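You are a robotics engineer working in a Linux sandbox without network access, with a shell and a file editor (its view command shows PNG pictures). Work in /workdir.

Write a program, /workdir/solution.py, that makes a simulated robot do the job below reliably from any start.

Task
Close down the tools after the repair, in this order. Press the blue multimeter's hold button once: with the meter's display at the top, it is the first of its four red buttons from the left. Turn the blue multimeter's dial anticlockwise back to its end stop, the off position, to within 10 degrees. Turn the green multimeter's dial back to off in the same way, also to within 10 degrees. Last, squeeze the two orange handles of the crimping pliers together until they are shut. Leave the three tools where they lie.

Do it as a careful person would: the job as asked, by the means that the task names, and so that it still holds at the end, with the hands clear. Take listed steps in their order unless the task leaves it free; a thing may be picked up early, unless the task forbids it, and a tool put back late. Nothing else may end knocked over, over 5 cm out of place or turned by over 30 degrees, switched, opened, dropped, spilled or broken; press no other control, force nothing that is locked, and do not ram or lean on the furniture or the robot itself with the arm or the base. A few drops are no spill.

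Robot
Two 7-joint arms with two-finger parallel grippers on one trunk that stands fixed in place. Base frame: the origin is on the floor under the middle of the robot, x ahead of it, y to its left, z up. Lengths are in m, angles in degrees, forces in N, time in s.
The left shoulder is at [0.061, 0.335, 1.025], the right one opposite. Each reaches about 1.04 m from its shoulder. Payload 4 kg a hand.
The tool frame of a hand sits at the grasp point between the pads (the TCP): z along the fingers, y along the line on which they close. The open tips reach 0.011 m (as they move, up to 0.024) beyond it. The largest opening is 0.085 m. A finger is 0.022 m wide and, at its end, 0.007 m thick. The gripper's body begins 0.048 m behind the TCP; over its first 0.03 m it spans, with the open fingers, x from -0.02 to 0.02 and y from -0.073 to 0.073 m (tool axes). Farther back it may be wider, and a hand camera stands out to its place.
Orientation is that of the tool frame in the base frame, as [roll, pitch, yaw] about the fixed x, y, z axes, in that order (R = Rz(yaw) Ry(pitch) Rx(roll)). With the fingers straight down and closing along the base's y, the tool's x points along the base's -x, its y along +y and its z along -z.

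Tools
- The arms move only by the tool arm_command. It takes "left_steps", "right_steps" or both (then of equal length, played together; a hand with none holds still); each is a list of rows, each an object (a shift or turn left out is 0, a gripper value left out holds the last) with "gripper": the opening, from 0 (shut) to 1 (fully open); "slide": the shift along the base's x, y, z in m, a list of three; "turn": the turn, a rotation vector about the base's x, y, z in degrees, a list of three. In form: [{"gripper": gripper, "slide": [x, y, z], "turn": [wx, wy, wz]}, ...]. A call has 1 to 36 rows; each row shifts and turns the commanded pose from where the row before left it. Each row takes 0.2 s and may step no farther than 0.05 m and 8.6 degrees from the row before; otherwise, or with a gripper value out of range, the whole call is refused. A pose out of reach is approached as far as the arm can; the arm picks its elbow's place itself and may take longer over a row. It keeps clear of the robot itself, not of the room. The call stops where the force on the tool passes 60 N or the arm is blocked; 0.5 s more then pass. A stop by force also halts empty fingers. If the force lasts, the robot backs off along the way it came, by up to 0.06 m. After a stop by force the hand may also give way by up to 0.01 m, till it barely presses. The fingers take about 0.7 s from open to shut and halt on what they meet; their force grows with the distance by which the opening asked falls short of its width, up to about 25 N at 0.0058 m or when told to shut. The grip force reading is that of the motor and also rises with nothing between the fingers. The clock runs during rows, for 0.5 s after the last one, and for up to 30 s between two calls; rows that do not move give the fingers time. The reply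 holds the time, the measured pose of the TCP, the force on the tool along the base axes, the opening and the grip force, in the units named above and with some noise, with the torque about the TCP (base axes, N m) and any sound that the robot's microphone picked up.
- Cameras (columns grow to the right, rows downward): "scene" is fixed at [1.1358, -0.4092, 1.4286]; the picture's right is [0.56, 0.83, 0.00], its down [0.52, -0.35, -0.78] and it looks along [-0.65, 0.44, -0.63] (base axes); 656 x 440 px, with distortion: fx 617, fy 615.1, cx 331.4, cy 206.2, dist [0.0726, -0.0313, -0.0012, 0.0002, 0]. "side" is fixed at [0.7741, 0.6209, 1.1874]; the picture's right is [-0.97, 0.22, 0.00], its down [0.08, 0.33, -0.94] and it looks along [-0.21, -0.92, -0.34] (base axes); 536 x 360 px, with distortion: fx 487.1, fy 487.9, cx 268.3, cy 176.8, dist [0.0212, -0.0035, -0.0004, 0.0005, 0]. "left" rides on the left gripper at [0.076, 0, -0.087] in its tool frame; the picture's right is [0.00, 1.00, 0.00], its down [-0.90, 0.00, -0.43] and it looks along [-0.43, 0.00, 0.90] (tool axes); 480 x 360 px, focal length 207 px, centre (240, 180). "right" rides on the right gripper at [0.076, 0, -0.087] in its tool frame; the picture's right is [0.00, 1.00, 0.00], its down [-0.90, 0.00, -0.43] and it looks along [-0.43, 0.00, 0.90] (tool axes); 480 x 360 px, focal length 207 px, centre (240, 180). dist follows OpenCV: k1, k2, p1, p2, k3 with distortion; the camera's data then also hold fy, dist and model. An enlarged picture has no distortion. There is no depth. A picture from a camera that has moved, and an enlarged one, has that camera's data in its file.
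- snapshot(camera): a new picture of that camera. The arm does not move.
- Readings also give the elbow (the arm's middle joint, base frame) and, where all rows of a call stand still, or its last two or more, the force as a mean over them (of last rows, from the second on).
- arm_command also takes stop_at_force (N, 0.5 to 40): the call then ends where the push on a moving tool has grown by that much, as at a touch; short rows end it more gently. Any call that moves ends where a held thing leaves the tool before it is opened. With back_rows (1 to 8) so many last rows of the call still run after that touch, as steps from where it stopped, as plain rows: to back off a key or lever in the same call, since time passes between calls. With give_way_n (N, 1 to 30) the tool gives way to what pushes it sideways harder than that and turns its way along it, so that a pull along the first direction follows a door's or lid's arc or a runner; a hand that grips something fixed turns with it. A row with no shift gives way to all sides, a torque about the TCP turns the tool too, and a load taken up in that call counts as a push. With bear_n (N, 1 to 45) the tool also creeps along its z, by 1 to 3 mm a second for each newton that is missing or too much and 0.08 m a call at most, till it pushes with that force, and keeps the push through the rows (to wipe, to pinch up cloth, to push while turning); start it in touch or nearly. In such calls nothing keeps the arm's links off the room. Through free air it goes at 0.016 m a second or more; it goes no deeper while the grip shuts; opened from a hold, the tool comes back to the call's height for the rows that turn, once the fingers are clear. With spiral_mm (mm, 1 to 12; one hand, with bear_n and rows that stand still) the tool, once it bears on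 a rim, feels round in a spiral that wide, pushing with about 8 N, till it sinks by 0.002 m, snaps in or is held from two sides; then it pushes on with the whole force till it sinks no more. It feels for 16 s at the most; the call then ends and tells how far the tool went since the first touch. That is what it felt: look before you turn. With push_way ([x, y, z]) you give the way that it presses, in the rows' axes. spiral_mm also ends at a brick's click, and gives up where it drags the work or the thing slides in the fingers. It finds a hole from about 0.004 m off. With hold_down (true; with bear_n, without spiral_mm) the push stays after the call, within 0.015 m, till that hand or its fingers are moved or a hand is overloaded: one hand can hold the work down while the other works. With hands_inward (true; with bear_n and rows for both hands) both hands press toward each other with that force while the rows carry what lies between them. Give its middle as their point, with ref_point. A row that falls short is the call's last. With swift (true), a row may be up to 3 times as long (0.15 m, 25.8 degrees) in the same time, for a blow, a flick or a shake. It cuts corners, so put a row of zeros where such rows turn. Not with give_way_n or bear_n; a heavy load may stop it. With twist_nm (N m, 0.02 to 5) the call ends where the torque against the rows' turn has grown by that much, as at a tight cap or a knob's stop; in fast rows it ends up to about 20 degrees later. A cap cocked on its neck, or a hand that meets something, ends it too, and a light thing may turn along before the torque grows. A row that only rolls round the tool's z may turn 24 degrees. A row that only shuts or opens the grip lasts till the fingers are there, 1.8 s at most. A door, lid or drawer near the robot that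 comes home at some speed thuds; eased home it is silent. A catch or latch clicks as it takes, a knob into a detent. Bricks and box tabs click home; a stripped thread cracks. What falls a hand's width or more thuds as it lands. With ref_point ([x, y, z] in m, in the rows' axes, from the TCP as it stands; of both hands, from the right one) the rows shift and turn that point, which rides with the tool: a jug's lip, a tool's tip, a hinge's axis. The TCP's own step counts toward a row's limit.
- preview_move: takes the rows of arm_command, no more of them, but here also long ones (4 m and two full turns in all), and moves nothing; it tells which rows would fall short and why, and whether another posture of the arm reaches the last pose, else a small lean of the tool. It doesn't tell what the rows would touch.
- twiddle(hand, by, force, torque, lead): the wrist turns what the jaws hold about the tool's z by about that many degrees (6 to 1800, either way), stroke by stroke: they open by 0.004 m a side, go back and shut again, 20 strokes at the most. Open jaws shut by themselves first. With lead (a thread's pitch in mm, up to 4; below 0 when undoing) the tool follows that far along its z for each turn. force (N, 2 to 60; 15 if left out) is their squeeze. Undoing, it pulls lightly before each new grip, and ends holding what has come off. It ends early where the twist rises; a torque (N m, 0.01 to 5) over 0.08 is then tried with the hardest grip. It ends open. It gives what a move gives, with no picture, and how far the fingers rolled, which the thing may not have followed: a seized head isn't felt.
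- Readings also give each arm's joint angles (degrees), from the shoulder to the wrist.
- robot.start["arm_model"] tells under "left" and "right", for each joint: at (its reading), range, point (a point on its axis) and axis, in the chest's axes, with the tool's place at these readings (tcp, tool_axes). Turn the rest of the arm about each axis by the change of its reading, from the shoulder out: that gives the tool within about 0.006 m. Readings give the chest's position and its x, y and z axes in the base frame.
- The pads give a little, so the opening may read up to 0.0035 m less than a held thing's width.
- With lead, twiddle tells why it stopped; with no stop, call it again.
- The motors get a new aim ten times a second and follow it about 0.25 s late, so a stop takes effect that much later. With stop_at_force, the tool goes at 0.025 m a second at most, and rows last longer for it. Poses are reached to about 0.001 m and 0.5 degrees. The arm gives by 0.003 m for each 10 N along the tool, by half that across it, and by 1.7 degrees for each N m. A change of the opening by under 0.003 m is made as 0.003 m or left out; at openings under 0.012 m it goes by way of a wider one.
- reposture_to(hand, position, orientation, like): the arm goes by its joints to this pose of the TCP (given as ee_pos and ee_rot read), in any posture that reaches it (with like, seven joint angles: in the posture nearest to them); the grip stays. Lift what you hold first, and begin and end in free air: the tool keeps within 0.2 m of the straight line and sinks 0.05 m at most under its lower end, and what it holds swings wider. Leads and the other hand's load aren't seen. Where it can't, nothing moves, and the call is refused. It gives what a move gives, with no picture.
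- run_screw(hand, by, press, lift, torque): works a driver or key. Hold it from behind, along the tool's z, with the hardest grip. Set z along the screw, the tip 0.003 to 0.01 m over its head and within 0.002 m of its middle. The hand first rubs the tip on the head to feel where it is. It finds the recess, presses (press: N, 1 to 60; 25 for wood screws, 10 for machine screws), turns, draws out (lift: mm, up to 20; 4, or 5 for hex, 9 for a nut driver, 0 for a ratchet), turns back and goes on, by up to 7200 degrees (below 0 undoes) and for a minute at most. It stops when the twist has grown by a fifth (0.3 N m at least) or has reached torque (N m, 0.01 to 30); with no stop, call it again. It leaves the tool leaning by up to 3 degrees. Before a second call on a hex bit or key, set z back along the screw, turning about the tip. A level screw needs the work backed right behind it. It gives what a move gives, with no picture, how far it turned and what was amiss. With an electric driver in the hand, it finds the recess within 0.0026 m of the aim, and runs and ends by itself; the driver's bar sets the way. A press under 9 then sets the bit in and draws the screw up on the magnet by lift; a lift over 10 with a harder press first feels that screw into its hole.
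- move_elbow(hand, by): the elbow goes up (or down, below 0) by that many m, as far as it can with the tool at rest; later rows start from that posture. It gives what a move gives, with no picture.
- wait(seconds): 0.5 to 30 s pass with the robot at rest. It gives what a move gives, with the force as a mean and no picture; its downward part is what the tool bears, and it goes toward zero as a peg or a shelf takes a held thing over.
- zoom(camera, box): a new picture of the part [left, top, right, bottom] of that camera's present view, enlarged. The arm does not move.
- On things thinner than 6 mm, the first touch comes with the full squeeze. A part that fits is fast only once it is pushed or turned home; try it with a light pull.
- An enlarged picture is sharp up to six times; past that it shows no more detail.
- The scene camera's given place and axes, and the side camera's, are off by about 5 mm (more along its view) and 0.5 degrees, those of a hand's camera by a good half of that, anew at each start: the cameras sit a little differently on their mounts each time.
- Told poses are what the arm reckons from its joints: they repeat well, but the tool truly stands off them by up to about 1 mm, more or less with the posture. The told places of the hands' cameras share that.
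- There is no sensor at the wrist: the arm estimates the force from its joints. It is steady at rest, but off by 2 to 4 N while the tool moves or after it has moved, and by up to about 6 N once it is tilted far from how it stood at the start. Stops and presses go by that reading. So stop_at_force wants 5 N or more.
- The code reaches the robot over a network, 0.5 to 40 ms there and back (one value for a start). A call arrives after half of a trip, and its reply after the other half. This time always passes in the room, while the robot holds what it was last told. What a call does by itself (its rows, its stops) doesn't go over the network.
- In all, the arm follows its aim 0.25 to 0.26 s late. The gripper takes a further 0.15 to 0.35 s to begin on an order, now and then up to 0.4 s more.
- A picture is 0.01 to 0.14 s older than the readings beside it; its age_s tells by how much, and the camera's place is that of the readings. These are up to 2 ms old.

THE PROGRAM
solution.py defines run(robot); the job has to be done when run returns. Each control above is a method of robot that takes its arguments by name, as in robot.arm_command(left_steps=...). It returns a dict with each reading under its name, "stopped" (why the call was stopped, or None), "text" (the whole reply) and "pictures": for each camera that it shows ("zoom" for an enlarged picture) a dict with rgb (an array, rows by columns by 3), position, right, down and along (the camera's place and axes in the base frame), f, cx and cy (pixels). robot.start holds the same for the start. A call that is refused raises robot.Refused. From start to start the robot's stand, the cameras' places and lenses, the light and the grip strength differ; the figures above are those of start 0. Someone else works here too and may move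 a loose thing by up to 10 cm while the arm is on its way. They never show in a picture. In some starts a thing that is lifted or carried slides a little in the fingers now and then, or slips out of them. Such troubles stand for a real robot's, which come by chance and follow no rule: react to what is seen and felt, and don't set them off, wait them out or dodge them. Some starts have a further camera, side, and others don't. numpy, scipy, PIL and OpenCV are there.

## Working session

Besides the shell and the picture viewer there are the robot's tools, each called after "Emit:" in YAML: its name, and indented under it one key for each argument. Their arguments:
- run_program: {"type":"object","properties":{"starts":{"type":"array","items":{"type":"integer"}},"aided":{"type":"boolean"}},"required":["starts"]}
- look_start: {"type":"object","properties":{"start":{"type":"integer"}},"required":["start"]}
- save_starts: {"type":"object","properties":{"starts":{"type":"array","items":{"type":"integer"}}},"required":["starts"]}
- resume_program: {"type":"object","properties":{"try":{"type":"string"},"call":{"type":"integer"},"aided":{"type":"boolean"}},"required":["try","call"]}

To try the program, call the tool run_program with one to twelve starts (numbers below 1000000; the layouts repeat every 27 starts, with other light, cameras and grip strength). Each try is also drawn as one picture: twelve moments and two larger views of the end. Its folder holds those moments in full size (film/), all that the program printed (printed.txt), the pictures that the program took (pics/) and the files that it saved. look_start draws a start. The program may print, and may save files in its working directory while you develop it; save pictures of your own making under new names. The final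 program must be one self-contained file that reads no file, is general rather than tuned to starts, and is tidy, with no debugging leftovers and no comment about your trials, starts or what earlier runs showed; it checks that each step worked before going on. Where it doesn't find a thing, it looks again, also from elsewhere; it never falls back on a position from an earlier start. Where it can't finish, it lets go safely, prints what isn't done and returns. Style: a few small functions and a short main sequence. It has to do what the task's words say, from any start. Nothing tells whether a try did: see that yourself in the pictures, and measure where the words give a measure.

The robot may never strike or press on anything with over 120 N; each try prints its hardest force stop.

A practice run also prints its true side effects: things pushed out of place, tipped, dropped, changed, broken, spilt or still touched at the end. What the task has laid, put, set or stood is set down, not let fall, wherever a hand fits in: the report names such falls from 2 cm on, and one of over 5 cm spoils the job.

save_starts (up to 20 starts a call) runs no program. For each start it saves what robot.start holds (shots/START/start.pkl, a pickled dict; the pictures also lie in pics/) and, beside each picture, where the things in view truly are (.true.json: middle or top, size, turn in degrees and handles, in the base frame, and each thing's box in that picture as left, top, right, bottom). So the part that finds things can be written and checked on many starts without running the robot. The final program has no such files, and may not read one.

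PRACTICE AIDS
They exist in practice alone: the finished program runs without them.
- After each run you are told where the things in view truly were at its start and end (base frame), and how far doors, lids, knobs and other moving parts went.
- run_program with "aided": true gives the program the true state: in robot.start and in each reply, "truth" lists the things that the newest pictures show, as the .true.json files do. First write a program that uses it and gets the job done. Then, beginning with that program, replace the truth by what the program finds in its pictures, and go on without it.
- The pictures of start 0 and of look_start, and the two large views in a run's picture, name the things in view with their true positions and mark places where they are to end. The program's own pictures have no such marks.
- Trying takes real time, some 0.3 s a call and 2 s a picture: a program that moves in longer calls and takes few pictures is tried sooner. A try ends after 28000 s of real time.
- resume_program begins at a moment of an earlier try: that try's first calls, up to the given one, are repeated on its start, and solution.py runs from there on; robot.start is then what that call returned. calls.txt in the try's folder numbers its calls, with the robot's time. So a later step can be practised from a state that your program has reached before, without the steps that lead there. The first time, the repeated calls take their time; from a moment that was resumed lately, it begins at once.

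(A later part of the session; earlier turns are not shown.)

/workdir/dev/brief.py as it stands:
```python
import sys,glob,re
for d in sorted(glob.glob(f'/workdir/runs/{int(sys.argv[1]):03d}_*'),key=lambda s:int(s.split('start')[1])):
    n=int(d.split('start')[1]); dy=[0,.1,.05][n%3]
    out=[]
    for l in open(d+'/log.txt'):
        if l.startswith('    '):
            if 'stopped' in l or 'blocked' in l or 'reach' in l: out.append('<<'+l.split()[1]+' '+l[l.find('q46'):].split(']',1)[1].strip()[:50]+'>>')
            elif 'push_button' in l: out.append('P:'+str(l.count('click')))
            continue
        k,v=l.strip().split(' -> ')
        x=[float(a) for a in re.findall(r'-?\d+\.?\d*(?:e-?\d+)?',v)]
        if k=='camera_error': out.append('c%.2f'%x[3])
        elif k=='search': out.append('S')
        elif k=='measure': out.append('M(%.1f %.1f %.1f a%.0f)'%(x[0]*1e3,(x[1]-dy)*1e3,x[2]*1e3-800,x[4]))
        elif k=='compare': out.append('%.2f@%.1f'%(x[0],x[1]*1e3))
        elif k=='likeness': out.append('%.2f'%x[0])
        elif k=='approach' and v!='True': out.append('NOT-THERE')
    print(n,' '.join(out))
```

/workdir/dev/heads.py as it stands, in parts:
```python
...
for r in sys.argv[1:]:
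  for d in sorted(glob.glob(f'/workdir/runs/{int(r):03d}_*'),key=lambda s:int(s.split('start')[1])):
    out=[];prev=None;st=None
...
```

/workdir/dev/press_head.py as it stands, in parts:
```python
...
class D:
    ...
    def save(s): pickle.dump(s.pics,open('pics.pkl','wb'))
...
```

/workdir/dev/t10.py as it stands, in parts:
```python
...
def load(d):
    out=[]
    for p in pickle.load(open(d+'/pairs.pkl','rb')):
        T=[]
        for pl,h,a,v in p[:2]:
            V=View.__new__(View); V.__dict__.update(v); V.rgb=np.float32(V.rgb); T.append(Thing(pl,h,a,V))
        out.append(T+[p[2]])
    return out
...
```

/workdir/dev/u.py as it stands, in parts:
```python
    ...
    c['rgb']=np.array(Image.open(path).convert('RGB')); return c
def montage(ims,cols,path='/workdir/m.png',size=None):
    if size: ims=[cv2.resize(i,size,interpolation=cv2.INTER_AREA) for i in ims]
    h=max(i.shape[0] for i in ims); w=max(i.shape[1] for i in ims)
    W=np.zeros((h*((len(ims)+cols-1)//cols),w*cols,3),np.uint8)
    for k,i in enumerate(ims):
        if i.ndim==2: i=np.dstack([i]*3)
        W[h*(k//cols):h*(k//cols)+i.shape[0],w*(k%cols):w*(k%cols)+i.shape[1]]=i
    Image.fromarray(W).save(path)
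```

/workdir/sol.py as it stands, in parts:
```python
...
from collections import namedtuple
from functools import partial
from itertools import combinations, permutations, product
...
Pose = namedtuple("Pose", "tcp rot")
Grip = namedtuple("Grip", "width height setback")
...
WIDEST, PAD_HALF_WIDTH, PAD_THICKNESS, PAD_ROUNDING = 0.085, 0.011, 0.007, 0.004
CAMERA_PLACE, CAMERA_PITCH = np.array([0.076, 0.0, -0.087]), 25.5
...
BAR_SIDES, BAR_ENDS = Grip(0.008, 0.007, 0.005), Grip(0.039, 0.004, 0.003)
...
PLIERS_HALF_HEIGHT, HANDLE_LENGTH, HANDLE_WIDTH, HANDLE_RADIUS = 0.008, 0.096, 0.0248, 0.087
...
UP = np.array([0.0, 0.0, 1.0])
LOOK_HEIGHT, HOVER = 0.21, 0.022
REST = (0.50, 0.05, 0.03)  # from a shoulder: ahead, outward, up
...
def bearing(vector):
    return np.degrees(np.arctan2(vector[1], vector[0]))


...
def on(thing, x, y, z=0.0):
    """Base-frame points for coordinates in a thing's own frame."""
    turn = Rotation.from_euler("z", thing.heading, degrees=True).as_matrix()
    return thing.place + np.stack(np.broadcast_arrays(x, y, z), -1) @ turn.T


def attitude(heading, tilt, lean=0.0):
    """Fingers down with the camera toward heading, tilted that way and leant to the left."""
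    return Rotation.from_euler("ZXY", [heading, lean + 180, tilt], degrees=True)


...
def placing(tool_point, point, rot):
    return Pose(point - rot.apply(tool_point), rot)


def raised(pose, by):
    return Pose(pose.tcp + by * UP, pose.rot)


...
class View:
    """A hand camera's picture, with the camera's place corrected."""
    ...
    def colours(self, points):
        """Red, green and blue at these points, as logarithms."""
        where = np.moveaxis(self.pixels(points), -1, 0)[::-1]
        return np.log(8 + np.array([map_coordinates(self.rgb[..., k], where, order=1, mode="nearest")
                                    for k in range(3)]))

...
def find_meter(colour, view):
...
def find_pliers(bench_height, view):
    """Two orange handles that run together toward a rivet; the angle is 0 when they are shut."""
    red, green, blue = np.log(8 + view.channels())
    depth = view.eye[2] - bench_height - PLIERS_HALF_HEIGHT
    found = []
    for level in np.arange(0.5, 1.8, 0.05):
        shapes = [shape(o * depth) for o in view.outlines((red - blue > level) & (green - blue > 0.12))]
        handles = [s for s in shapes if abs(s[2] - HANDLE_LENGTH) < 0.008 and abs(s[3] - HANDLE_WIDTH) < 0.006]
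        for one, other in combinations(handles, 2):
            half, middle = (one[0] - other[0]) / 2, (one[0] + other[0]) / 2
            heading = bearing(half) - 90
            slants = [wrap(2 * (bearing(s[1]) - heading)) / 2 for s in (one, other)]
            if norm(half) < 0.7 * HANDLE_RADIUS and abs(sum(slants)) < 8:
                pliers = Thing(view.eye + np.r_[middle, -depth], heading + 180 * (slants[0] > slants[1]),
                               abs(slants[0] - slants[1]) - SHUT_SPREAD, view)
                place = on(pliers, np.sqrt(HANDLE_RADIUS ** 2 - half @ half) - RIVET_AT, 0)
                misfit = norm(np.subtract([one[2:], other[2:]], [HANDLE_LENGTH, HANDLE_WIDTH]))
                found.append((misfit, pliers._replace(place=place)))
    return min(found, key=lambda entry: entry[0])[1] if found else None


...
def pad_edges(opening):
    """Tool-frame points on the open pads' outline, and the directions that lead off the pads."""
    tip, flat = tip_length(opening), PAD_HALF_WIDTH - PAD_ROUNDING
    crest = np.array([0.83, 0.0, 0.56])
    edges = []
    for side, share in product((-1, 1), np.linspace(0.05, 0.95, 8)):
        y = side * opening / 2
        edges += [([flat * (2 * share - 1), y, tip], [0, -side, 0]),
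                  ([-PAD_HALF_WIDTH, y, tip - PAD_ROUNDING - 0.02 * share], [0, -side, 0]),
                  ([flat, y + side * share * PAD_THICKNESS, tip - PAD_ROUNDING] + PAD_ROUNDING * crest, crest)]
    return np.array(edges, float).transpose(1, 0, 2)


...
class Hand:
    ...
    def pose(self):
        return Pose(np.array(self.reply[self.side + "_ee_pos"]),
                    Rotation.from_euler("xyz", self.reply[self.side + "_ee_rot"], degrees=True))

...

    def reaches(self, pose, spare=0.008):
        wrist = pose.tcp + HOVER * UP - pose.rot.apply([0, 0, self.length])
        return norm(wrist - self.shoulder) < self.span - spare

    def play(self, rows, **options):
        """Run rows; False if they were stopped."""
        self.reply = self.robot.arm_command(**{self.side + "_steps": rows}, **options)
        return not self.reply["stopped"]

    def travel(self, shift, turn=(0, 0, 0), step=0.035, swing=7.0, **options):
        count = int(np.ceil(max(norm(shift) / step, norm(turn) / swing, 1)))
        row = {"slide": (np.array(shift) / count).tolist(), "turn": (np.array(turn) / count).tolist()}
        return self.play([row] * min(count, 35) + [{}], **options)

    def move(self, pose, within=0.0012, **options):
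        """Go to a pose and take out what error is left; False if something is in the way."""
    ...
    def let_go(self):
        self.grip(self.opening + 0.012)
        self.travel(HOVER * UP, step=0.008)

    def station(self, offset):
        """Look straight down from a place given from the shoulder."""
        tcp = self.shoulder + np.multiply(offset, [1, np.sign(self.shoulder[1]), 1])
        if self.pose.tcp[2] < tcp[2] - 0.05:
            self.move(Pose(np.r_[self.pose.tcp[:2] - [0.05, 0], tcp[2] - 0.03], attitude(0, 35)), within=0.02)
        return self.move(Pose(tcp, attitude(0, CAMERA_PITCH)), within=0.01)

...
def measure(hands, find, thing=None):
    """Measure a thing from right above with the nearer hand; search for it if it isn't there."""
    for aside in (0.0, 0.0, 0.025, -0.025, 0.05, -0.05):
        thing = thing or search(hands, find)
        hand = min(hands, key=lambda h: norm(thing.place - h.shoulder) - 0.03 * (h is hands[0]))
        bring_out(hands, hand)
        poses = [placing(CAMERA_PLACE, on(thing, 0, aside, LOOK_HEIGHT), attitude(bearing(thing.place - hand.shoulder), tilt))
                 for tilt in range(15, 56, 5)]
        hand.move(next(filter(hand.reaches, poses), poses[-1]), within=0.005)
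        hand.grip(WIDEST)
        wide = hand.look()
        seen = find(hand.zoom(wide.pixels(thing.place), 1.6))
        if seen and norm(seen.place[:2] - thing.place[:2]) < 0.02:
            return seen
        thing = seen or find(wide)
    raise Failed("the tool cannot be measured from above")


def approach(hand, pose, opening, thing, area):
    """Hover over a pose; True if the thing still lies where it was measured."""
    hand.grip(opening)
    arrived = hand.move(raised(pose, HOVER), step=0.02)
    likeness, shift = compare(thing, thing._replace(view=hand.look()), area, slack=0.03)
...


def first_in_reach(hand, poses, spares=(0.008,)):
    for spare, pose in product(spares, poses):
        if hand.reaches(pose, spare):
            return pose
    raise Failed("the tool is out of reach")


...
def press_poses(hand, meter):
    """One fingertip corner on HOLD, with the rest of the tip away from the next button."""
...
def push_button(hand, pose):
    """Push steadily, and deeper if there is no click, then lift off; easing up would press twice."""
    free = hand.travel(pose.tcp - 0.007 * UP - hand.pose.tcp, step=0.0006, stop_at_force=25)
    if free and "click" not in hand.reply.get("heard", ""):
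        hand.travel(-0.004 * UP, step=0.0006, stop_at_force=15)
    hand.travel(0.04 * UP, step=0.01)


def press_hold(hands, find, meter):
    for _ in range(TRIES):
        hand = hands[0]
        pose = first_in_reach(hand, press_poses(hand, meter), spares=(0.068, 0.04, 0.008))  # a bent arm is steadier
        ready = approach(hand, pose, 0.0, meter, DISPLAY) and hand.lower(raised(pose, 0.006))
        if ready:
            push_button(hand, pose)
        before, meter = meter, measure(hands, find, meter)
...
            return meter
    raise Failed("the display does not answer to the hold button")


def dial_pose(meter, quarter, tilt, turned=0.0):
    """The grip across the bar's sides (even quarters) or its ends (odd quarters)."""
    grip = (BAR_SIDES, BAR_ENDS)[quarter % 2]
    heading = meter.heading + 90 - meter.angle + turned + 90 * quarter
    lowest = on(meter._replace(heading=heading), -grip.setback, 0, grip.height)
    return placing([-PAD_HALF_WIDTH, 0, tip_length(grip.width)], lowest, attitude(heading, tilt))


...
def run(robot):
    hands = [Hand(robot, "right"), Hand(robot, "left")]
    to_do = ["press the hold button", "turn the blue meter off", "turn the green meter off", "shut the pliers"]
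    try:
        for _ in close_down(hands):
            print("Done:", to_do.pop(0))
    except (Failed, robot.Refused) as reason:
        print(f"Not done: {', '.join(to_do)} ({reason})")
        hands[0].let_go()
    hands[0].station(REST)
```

```bash
cd /workdir && python3 - <<'E'
s=open('sol.py').read()
def rep(a,b):
    global s
    assert s.count(a)==1,a
    s=s.replace(a,b)
rep('''    free = hand.travel(pose.tcp - 0.007 * UP - hand.pose.tcp, step=0.0006, stop_at_force=25)''',
    '''    free = hand.travel(pose.tcp - 0.008 * UP - hand.pose.tcp, step=0.0006, stop_at_force=25)''')
rep('''    """Push steadily, and deeper if there is no click, then lift off; easing up would press twice."""''',
    '''    """Push slowly, and deeper if there is no click, then lift clean off."""''')
rep('''        pose = first_in_reach(hand, press_poses(hand, meter), spares=(0.068, 0.04, 0.008))  # a bent arm is steadier
''','''        pose = first_in_reach(hand, press_poses(hand, meter), spares=(0.068, 0.04, SPARE_REACH))
''')
rep('''def first_in_reach(hand, poses, spares=(0.008,)):
''','''def first_in_reach(hand, poses, spares=(SPARE_REACH,)):
    """The first pose that leaves the arm this much reach to spare, or else the next smaller amount."""
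''')
rep('def reaches(self, pose, spare=0.008)','def reaches(self, pose, spare=SPARE_REACH)')
rep('LOOK_HEIGHT, HOVER = 0.21, 0.022','LOOK_HEIGHT, HOVER, SPARE_REACH = 0.21, 0.022, 0.008')
rep('''        poses = [placing(CAMERA_PLACE, on(thing, 0, aside, LOOK_HEIGHT), attitude(bearing(thing.place - hand.shoulder), tilt))
                 for tilt in range(15, 56, 5)]
''','''        eye, outward = on(thing, 0, aside, LOOK_HEIGHT), bearing(thing.place - hand.shoulder)
        poses = [placing(CAMERA_PLACE, eye, attitude(outward, tilt)) for tilt in range(15, 56, 5)]
''')
rep('hand.move(raised(pose, HOVER), step=0.02)','hand.move(raised(pose, HOVER), step=0.02, stop_at_force=15)')
rep('from functools import partial','from contextlib import suppress\nfrom functools import partial')
rep('''        hands[0].let_go()
    hands[0].station(REST)
''','''    with suppress(robot.Refused):
        if to_do:
            hands[0].let_go()
        hands[0].station(REST)
''')
rep('''        handles = [s for s in shapes if abs(s[2] - HANDLE_LENGTH) < 0.008 and abs(s[3] - HANDLE_WIDTH) < 0.006]
''','''        handles = [s for s in shapes
                   if abs(s[2] - HANDLE_LENGTH) < 0.008 and abs(s[3] - HANDLE_WIDTH) < 0.006]
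''')
s=s.rstrip()+'\n'
open('sol.py','w').write(s)
E
awk 'length>108{print FILENAME": "FNR": "length}' sol.py; python3 -m pyflakes sol.py 2>&1 | head; sed -n 1,48p sol.py; cat sol.py dev/shim.py > solution.py; python3 -c "import ast;ast.parse(open('solution.py').read())"
```

```text
sol.py: 214: 111
sol.py: 283: 110
sol.py: 293: 110
sol.py: 382: 113
sol.py: 423: 109
sol.py: 496: 111
python3.13: No module named pyflakes
"""Close down the bench tools: press HOLD, turn both meters off, shut the pliers.

Every step measures its tool from above with a hand camera, acts, and measures again.
Lengths are in m and angles in degrees. A tool's own frame has x along it (toward a
meter's display or the pliers' jaws), y to its left and z up.
"""
from collections import namedtuple
from contextlib import suppress
from functools import partial
from itertools import combinations, permutations, product

import cv2
import numpy as np
from numpy.linalg import norm
from scipy.ndimage import map_coordinates
from scipy.spatial.transform import Rotation

Thing = namedtuple("Thing", "place heading angle view")
Pose = namedtuple("Pose", "tcp rot")
Grip = namedtuple("Grip", "width height setback")
Area = namedtuple("Area", "x half_length half_width grain")

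# Gripper and hand camera, in the tool frame.
WIDEST, PAD_HALF_WIDTH, PAD_THICKNESS, PAD_ROUNDING = 0.085, 0.011, 0.007, 0.004
CAMERA_PLACE, CAMERA_PITCH = np.array([0.076, 0.0, -0.087]), 25.5

# Multimeter, from the dial's middle on its face.
METER_HEIGHT, BUTTON_ROW, BUTTON_PITCH, BUTTON_TOP = 0.038, 0.043, 0.0168, 0.0032
RING_RADIUS, BAR_TOP, HOLSTER_HALF_WIDTH = 0.0225, 0.014, 0.042
BAR_SIDES, BAR_ENDS = Grip(0.008, 0.007, 0.005), Grip(0.039, 0.004, 0.003)
DISPLAY, READOUT = Area(0.075, 0.030, 0.040, 0.0005), Area(0.074, 0.011, 0.028, 0.0005)

# Pliers, from a point between the handles at half their height.
PLIERS_HALF_HEIGHT, HANDLE_LENGTH, HANDLE_WIDTH, HANDLE_RADIUS = 0.008, 0.096, 0.0248, 0.087
SHUT_SPREAD, RIVET_AT, SQUEEZE_AT = 19.0, 0.075, 0.037
JAWS = Area(0.065, 0.060, 0.030, 0.001)

UP = np.array([0.0, 0.0, 1.0])
LOOK_HEIGHT, HOVER, SPARE_REACH = 0.21, 0.022, 0.008
REST = (0.50, 0.05, 0.03)  # from a shoulder: ahead, outward, up
LOOKOUTS = [(0.61, -0.33, 0.0), (0.61, -0.1, 0.0), (0.74, -0.22, 0.02), (0.52, -0.2, 0.04),
            (0.66, 0.15, 0.02)]
TRIES = 5


class Failed(Exception):
    """A step cannot be finished."""
```

```bash
cd /workdir && cat > dev/stale.py <<'E'

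import copy as _c
_m=measure; _OFF=[np.array(o) for o in([-0.03,-0.03,0],[0.0,0.08,0],[-0.05,-0.03,0])]
def measure(hands,find,thing=None):
    r=_m(hands,find,thing)
    if thing is None:
        o=_OFF.pop(0); v=_c.copy(r.view); v.eye=v.eye+o; r=r._replace(place=r.place+o,view=v)
    return r
E
cat sol.py dev/shim.py dev/stale.py > solution.py
```

```text
(no output)
```

Emit:
run_program:
  starts: [27,28]

```text
start 27: the program ran to its end; ended at 217 s after 151 calls; force stops 0; side effects: none; picture: runs/030_start27/film.png
truly, at the start (base frame, m): blue multimeter hold button middle [0.843, -0.045, 0.84], slid to -0.0 (shut 0.0, open 0.002); blue multimeter dial middle [0.8, -0.07, 0.843], turned to 90.0 degrees (shut 0.0, open 180.0); green multimeter dial middle [0.82, 0.11, 0.843], turned to 135.0 degrees (shut 0.0, open 180.0); crimping pliers handle middle [0.726, -0.238, 0.808], turned to 24.0 degrees (shut 0.0, open 28.0); black bench probe middle [0.715, 0.039, 0.83], turned -138.0 degrees; black lead plug middle [0.751, 0.11, 0.842], turned -90.0 degrees; red lead plug middle [0.751, 0.088, 0.842], turned -90.0 degrees; black bench lead middle [0.806, 0.155, 0.831]; red bench probe middle [0.775, 0.051, 0.806], turned 175.0 degrees; green multimeter middle [0.837, 0.11, 0.819], turned -90.0 degrees; green multimeter hold button middle [0.863, 0.135, 0.84], slid to -0.0 (shut 0.0, open 0.002); green multimeter light button middle [0.863, 0.118, 0.84], slid to -0.0 (shut 0.0, open 0.002); green multimeter max button middle [0.863, 0.101, 0.84], slid to -0.0 (shut 0.0, open 0.002); green multimeter rel button middle [0.863, 0.085, 0.84], slid to -0.0 (shut 0.0, open 0.002); blue multimeter middle [0.817, -0.07, 0.819],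 turned -90.0 degrees; red bench lead middle [0.862, 0.03, 0.81]
truly, at the end (base frame, m): blue multimeter hold button middle [0.844, -0.044, 0.84], slid to -0.0 (shut 0.0, open 0.002); blue multimeter dial middle [0.8, -0.07, 0.843], turned to 0.1 degrees (shut 0.0, open 180.0); green multimeter dial middle [0.821, 0.111, 0.843], turned to 0.2 degrees (shut 0.0, open 180.0); crimping pliers handle middle [0.74, -0.233, 0.808], turned to -0.0 degrees (shut 0.0, open 28.0); crimping pliers middle [0.777, -0.253, 0.808], turned -78.0 degrees; black lead plug middle [0.752, 0.111, 0.842], turned -90.0 degrees; black bench lead middle [0.807, 0.155, 0.831]; red lead plug middle [0.752, 0.089, 0.842], turned -90.0 degrees; relay middle [0.91, -0.35, 0.82], turned -40.0 degrees; blue ring lug middle [0.891, -0.476, 0.803], turned -85.0 degrees; black bench probe middle [0.715, 0.039, 0.83], turned -138.0 degrees; green multimeter hold button middle [0.864, 0.136, 0.84], slid to -0.0 (shut 0.0, open 0.002)
truly, parts that move: blue multimeter hold button slides from 0 (shut) to 2 (open) mm: -0 at the start, -0 to 1.5 on the way, -0 at the end; blue multimeter dial turns from 0 (shut) to 180 (open) degrees: 90 at the start, 0.1 to 90.2 on the way, 0.1 at the end; green multimeter dial turns from 0 (shut) to 180 (open) degrees: 135 at the start, 0.2 to 135.7 on the way, 0.2 at the end; crimping pliers handle turns from 0 (shut) to 28 (open) degrees: 24 at the start, -0 to 24 on the way, -0 at the end; green multimeter hold button slides from 0 (shut) to 2 (open) mm: -0 at the start, -0 to -0 on the way, -0 at the end; green multimeter light button slides from 0 (shut) to 2 (open) mm: -0 at the start, -0 to -0 on the way, -0 at the end; green multimeter max button slides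 from 0 (shut) to 2 (open) mm: -0 at the start, -0 to -0 on the way, -0 at the end; green multimeter rel button slides from 0 (shut) to 2 (open) mm: -0 at the start, -0 to -0 on the way, -0 at the end
Done: press the hold button
Done: turn the blue meter off
Done: turn the green meter off
Done: shut the pliers

start 28: the program ran to its end; ended at 219 s after 150 calls; force stops 0; side effects: none; picture: runs/030_start28/film.png
truly, at the start (base frame, m): blue multimeter hold button middle [0.843, 0.055, 0.84], slid to -0.0 (shut 0.0, open 0.002); blue multimeter dial middle [0.8, 0.03, 0.843], turned to 90.0 degrees (shut 0.0, open 180.0); green multimeter dial middle [0.82, 0.21, 0.843], turned to 135.0 degrees (shut 0.0, open 180.0); crimping pliers handle middle [0.726, -0.138, 0.808], turned to 24.0 degrees (shut 0.0, open 28.0); black bench probe middle [0.715, 0.139, 0.83], turned -138.0 degrees; black lead plug middle [0.751, 0.21, 0.842], turned -90.0 degrees; red lead plug middle [0.751, 0.188, 0.842], turned -90.0 degrees
truly, at the end (base frame, m): blue multimeter hold button middle [0.843, 0.055, 0.84], slid to -0.0 (shut 0.0, open 0.002); blue multimeter dial middle [0.8, 0.03, 0.843], turned to 0.5 degrees (shut 0.0, open 180.0); green multimeter dial middle [0.821, 0.21, 0.843], turned to 0.5 degrees (shut 0.0, open 180.0); crimping pliers handle middle [0.739, -0.133, 0.808], turned to 0.0 degrees (shut 0.0, open 28.0); black lead plug middle [0.751, 0.21, 0.842], turned -90.0 degrees; red lead plug middle [0.751, 0.188, 0.842], turned -90.0 degrees; black bench lead middle [0.807, 0.255, 0.831]; black bench probe middle [0.715, 0.139, 0.83], turned -138.0 degrees; green multimeter hold button middle [0.864, 0.236, 0.84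], slid to -0.0 (shut 0.0, open 0.002); green multimeter middle [0.838, 0.21, 0.819], turned -90.0 degrees; green multimeter light button middle [0.864, 0.219, 0.84], slid to -0.0 (shut 0.0, open 0.002); red bench probe middle [0.775, 0.151, 0.806], turned 175.0 degrees; green multimeter max button middle [0.864, 0.202, 0.84], slid to -0.0 (shut 0.0, open 0.002); blue ring lug middle [0.891, -0.376, 0.803], turned -85.0 degrees; crimping pliers middle [0.777, -0.154, 0.808], turned -77.0 degrees; green multimeter rel button middle [0.864, 0.185, 0.84], slid to -0.0 (shut 0.0, open 0.002)
truly, parts that move: blue multimeter hold button slides from 0 (shut) to 2 (open) mm: -0 at the start, -0 to 1.5 on the way, -0 at the end; blue multimeter dial turns from 0 (shut) to 180 (open) degrees: 90 at the start, 0.5 to 90.1 on the way, 0.5 at the end; green multimeter dial turns from 0 (shut) to 180 (open) degrees: 135 at the start, 0.5 to 135.2 on the way, 0.5 at the end; crimping pliers handle turns from 0 (shut) to 28 (open) degrees: 24 at the start, 0 to 24 on the way, 0 at the end; right bench drawer slides from 0 (shut) to 320 (open) mm: 0 at the start, 0 to 0 on the way, 0 at the end; green multimeter hold button slides from 0 (shut) to 2 (open) mm: -0 at the start, -0 to -0 on the way, -0 at the end; green multimeter light button slides from 0 (shut) to 2 (open) mm: -0 at the start, -0 to -0 on the way, -0 at the end; green multimeter max button slides from 0 (shut) to 2 (open) mm: -0 at the start, -0 to -0 on the way, -0 at the end
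Done: press the hold button
Done: turn the blue meter off
Done: turn the green meter off
Done: shut the pliers
```

```bash
cd /workdir; python3 dev/brief.py 30; sed -n '214p;283p;293p;382p;423p;496p' sol.py
```

```text
27 c0.66 c0.64 S M(800.6 -71.4 38.2 a90) 0.92@41.7 NOT-THERE M(800.4 -71.4 38.4 a90) 0.81@0.5 P:1 P:0 M(800.6 -71.3 38.5 a90) 0.20@1.4 0.91@0.7 M(800.5 -71.3 38.6 a24) 0.92@0.7 M(800.7 -70.7 38.8 a0) S M(820.7 110.0 38.9 a136) 0.18@13.0 NOT-THERE M(820.5 110.1 39.5 a135) 0.96@0.7 M(821.2 110.6 38.8 a56) 0.95@1.0 M(821.8 110.8 39.1 a-0) S M(755.0 -218.8 8.8 a24) 0.18@41.0 NOT-THERE M(754.8 -218.7 8.8 a24) 0.59@2.0 M(757.1 -221.5 8.8 a-0)
28 c0.69 c0.54 S M(800.4 -69.7 38.4 a90) 0.95@41.7 NOT-THERE M(800.5 -69.8 37.9 a90) 0.85@0.7 P:1 P:0 M(800.5 -70.0 38.2 a90) 0.20@1.4 0.95@0.5 M(799.9 -69.9 38.1 a15) 0.94@0.5 M(800.1 -69.8 38.0 a-0) S M(819.6 109.6 37.2 a135) 0.19@12.3 NOT-THERE M(820.1 109.7 37.1 a135) 0.91@1.1 M(820.2 110.3 36.6 a45) 0.92@1.1 M(820.2 110.1 37.1 a-0) S M(755.0 -218.1 8.0 a24) 0.14@15.3 NOT-THERE M(754.8 -218.3 8.0 a24) 0.62@2.0 M(756.7 -221.9 8.0 a-0)
                  ([flat, y + side * share * PAD_THICKNESS, tip - PAD_ROUNDING] + PAD_ROUNDING * crest, crest)]
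        self.play([{"gripper": float(np.clip(opening / WIDEST, 0, 1)), "slide": [0, 0, float(rise)]}, {}, {}])
            self.move(Pose(np.r_[self.pose.tcp[:2] - [0.05, 0], tcp[2] - 0.03], attitude(0, 35)), within=0.02)
    return (placing(corner, button, attitude(outward - 20 * side, tilt, 15 * side)) for tilt in range(28, 56, 3))
            return dial_pose(meter, quarter, tilt), (BAR_SIDES, BAR_ENDS)[quarter % 2], turns[runs.max() - 1]
    to_do = ["press the hold button", "turn the blue meter off", "turn the green meter off", "shut the pliers"]
```

```bash
cd /workdir && python3 - <<'E'
s=open('sol.py').read()
def rep(a,b):
    global s
    assert s.count(a)==1,a
    s=s.replace(a,b)
rep('''        y = side * opening / 2
''','''        y, bend = side * opening / 2, tip - PAD_ROUNDING
''')
rep("y, tip - PAD_ROUNDING - 0.02 * share]","y, bend - 0.02 * share]")
rep("PAD_THICKNESS, tip - PAD_ROUNDING] +","PAD_THICKNESS, bend] +")
rep('''        self.play([{"gripper": float(np.clip(opening / WIDEST, 0, 1)), "slide": [0, 0, float(rise)]}, {}, {}])
''','''        share = float(np.clip(opening / WIDEST, 0, 1))
        self.play([{"gripper": share, "slide": [0, 0, float(rise)]}, {}, {}])
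''')
rep('''            self.move(Pose(np.r_[self.pose.tcp[:2] - [0.05, 0], tcp[2] - 0.03], attitude(0, 35)), within=0.02)
''','''            above = np.r_[self.pose.tcp[:2] - [0.05, 0], tcp[2] - 0.03]
            self.move(Pose(above, attitude(0, 35)), within=0.02)
''')
rep('''    return (placing(corner, button, attitude(outward - 20 * side, tilt, 15 * side)) for tilt in range(28, 56, 3))
''','''    for tilt in range(28, 56, 3):
        yield placing(corner, button, attitude(outward - 20 * side, tilt, 15 * side))
''')
rep('''            return dial_pose(meter, quarter, tilt), (BAR_SIDES, BAR_ENDS)[quarter % 2], turns[runs.max() - 1]
''','''            return dial_pose(meter, quarter, tilt), BAR_GRIPS[quarter % 2], turns[runs.max() - 1]
''')
rep("grip = (BAR_SIDES, BAR_ENDS)[quarter % 2]","grip = BAR_GRIPS[quarter % 2]")
rep("BAR_SIDES, BAR_ENDS = Grip(0.008, 0.007, 0.005), Grip(0.039, 0.004, 0.003)","BAR_GRIPS = Grip(0.008, 0.007, 0.005), Grip(0.039, 0.004, 0.003)  # by its sides, by its ends")
rep('"press the hold button", "turn the blue','"press HOLD", "turn the blue')
open('sol.py','w').write(s)
E
cp sol.py solution.py; python3 -c "import solution"; sed -n '305,$p' solution.py
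cat > dev/verify.py <<'E'
import sys,glob,json; sys.path[:0]=['/workdir']
from sol import *
from PIL import Image
rows=[]
for r in sys.argv[1:]:
  for d in sorted(glob.glob(f'/workdir/runs/{int(r):03d}_*'),key=lambda s:int(s.split('start')[1])):
    row=np.zeros((50,70+6*100,3),np.uint8); k=0
    cv2.putText(row,d.split('start')[1],(2,30),0,0.5,(255,255,255),1)
    for f in sorted(glob.glob(d+'/pics/*_zoom.png'))[2:]:
        j=json.load(open(f[:-3]+'json')); j={k:np.array(v) for k,v in j.items()}; j['rgb']=np.array(Image.open(f).convert('RGB'))
        v=View(j,np.zeros(3)); m=find_meter('blue',v)
        if m and norm(m.place[:2]-v.eye[:2])<0.04 and k<6:
            c=v.colours(on(m,np.linspace(.092,.058,50)[:,None],np.linspace(.034,-.034,100)))
            row[:,70+100*k:170+100*k]=np.clip(np.exp(c)-8,0,255).transpose(1,2,0)
            cv2.putText(row,'%.0f'%m.angle,(74+100*k,11),0,0.4,(255,255,0),1); k+=1
    rows.append(row)
if len(rows)%2: rows.append(rows[0]*0)
h=len(rows)//2
Image.fromarray(np.hstack([np.vstack(rows[:h]),np.vstack(rows[h:])])).save('/workdir/m.png')
E
python3 dev/verify.py 30 && echo ok
```

```text
        return View(self.robot.zoom(camera=self.side, box=box)["pictures"]["zoom"], self.correction)

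    def get_ready(self):
        """Swing the camera to the far side, where tilting lifts it, and calibrate it on the pads."""
        self.grip(WIDEST)
        self.travel(np.zeros(3), 90 * self.unwinding)
        for offset in [REST] + LOOKOUTS:
            self.station(offset)
            error, fit = camera_error(self.zoom(self.look().pixels(self.pose.tcp)), self.pose, self.opening)
            if fit > 0.35:
                self.correction = error
                self.station(REST)
                return
        raise Failed(f"the {self.side} camera does not show the fingertips clearly")


def bring_out(hands, hand):
    """Make this the working hand, first in the list, with the other one out of its way."""
    hands.sort(key=lambda other: other is not hand)
    hands[1].station(REST)


def search(hands, find):
    """Look over the bench from one place after another, in the whole view and in enlarged parts."""
    for offset, hand in product(LOOKOUTS, list(hands)):
        bring_out(hands, hand)
        hand.station(offset)
        hand.grip(WIDEST)
        view = hand.look()
        thing = find(view)
        for row, column in product((0.6, 1.1), (1.0, 0.5, 1.5)):
            thing = thing or find(hand.zoom(view.middle * [column, row]))
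        if thing:
            return thing
    raise Failed("the tool is nowhere to be seen")


def measure(hands, find, thing=None):
    """Measure a thing from right above with the nearer hand; search for it if it isn't there."""
    for aside in (0.0, 0.0, 0.025, -0.025, 0.05, -0.05):
        thing = thing or search(hands, find)
        hand = min(hands, key=lambda h: norm(thing.place - h.shoulder) - 0.03 * (h is hands[0]))
        bring_out(hands, hand)
        eye, outward = on(thing, 0, aside, LOOK_HEIGHT), bearing(thing.place - hand.shoulder)
        poses = [placing(CAMERA_PLACE, eye, attitude(outward, tilt)) for tilt in range(15, 56, 5)]
        hand.move(next(filter(hand.reaches, poses), poses[-1]), within=0.005)
        hand.grip(WIDEST)
        wide = hand.look()
        seen = find(hand.zoom(wide.pixels(thing.place), 1.6))
        if seen and norm(seen.place[:2] - thing.place[:2]) < 0.02:
            return seen
        thing = seen or find(wide)
    raise Failed("the tool cannot be measured from above")


def approach(hand, pose, opening, thing, area):
    """Hover over a pose; True if the thing still lies where it was measured."""
    hand.grip(opening)
    arrived = hand.move(raised(pose, HOVER), step=0.02, stop_at_force=15)
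    likeness, shift = compare(thing, thing._replace(view=hand.look()), area, slack=0.03)
    return arrived and likeness > 0.45 and shift < 6 * area.grain


def first_in_reach(hand, poses, spares=(SPARE_REACH,)):
    """The first pose that leaves the arm this much reach to spare, or else the next smaller amount."""
    for spare, pose in product(spares, poses):
        if hand.reaches(pose, spare):
            return pose
    raise Failed("the tool is out of reach")


# ---------------------------------------------------------------- the steps

def press_poses(hand, meter):
    """One fingertip corner on HOLD, with the rest of the tip away from the next button."""
    button = on(meter, BUTTON_ROW, 1.5 * BUTTON_PITCH, BUTTON_TOP)
    outward = bearing(button - hand.shoulder)
    side = 1 if abs(wrap(meter.heading - outward)) < 90 else -1
    corner = [-PAD_HALF_WIDTH, side * PAD_THICKNESS, tip_length(0)]
    for tilt in range(28, 56, 3):
        yield placing(corner, button, attitude(outward - 20 * side, tilt, 15 * side))


def push_button(hand, pose):
    """Push slowly, and deeper if there is no click, then lift clean off."""
    free = hand.travel(pose.tcp - 0.008 * UP - hand.pose.tcp, step=0.0006, stop_at_force=25)
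    if free and "click" not in hand.reply.get("heard", ""):
        hand.travel(-0.004 * UP, step=0.0006, stop_at_force=15)
    hand.travel(0.04 * UP, step=0.01)


def press_hold(hands, find, meter):
    for _ in range(TRIES):
        hand = hands[0]
        pose = first_in_reach(hand, press_poses(hand, meter), spares=(0.068, 0.04, SPARE_REACH))
        ready = approach(hand, pose, 0.0, meter, DISPLAY) and hand.lower(raised(pose, 0.006))
        if ready:
            push_button(hand, pose)
        before, meter = meter, measure(hands, find, meter)
        if ready and compare(before, meter, READOUT, slack=0.001)[0] < 0.75:
            return meter
    raise Failed("the display does not answer to the hold button")


def dial_pose(meter, quarter, tilt, turned=0.0):
    """The grip across the bar's sides (even quarters) or its ends (odd quarters)."""
    grip = BAR_GRIPS[quarter % 2]
    heading = meter.heading + 90 - meter.angle + turned + 90 * quarter
    lowest = on(meter._replace(heading=heading), -grip.setback, 0, grip.height)
    return placing([-PAD_HALF_WIDTH, 0, tip_length(grip.width)], lowest, attitude(heading, tilt))


def plan_stroke(hand, meter):
    """Pose, grip and turn of the next stroke, at the least tilt at which strokes lead to OFF."""
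    turns = np.linspace(0, meter.angle, 2 + int(meter.angle / 4))
    for tilt in range(20, 57, 3):
        reach = np.array([[hand.reaches(dial_pose(meter, quarter, tilt, turn)) for turn in turns]
                          for quarter in range(4)])
        if (reach[:, 1:] & reach[:, :-1]).any(0).all():
            runs = reach.cumprod(1).sum(1)
            quarter = runs.argmax()
            return dial_pose(meter, quarter, tilt), BAR_GRIPS[quarter % 2], turns[runs.max() - 1]
    raise Failed("the dial is out of reach")


def turn_off(hands, find, meter):
    for _ in range(2 * TRIES):
        if meter.angle < 4:
            return meter
        hand = hands[0]
        pose, grip, turn = plan_stroke(hand, meter)
        if approach(hand, pose, grip.width + 0.012, meter, DISPLAY) and hand.lower(pose):
            hand.grip(grip.width - 0.008)
            if abs(hand.opening - grip.width) < 0.005:
                hand.travel(-0.002 * UP)  # a light push keeps the meter from turning along
                hand.travel(np.zeros(3), turn * UP, swing=3.5, stop_at_force=20,
                            ref_point=(meter.place - hand.pose.tcp).tolist())
            hand.let_go()
        meter = measure(hands, find, meter)
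    raise Failed(f"the dial stays {meter.angle:.0f} degrees from off")


def squeeze_poses(hand, pliers):
    """The open fingers astride the handles and just above the bench, the most upright first."""
    outward = bearing(pliers.place - hand.shoulder)
    heading = pliers.heading + 180 * (abs(wrap(pliers.heading - outward)) > 120)
    ahead, left = np.cos(np.radians(outward - heading)), np.sin(np.radians(outward - heading))
    for slope in range(40):
        rot = attitude(heading, slope * ahead, np.clip(slope * left, -9, 9))
        corners = [[x, y, 0] for x in (-PAD_HALF_WIDTH, PAD_HALF_WIDTH) for y in (-0.05, 0.05)]
        height = 0.0025 - rot.apply(corners)[:, 2].min() - PLIERS_HALF_HEIGHT
        yield placing([0, 0, tip_length(WIDEST)], on(pliers, SQUEEZE_AT, 0, height), rot)


def squeeze(hand):
    """Shut the fingers till they stall, rising as their tips swing down."""
    for opening in np.arange(WIDEST - 0.005, 0.04, -0.005):
        hand.grip(opening, rise=tip_length(opening) - tip_length(opening + 0.005))
        if hand.opening > opening + 0.007:
            break


def shut_pliers(hands, find, pliers):
    for _ in range(TRIES):
        hand = hands[0]
        pose = first_in_reach(hand, squeeze_poses(hand, pliers))
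        ready = approach(hand, pose, WIDEST, pliers, JAWS) and hand.lower(pose)
        if ready:
            squeeze(hand)
            hand.let_go()
        pliers = measure(hands, find, pliers)
        if ready and pliers.angle < 2.5:
            return pliers
    raise Failed(f"the pliers stay {pliers.angle:.0f} degrees open")


def close_down(hands):
    """Do the steps in their order, yielding after each one."""
    for hand in hands:
        hand.get_ready()
    blue, green = partial(find_meter, "blue"), partial(find_meter, "green")
    meter = press_hold(hands, blue, measure(hands, blue))
    yield
    meter = turn_off(hands, blue, meter)
    yield
    turn_off(hands, green, measure(hands, green))
    yield
    pliers = partial(find_pliers, meter.place[2] - METER_HEIGHT)
    shut_pliers(hands, pliers, measure(hands, pliers))
    yield


def run(robot):
    hands = [Hand(robot, "right"), Hand(robot, "left")]
    to_do = ["press HOLD", "turn the blue meter off", "turn the green meter off", "shut the pliers"]
    try:
        for _ in close_down(hands):
            print("Done:", to_do.pop(0))
    except (Failed, robot.Refused) as reason:
        print(f"Not done: {', '.join(to_do)} ({reason})")
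    with suppress(robot.Refused):
        if to_do:
            hands[0].let_go()
        hands[0].station(REST)
ok
```

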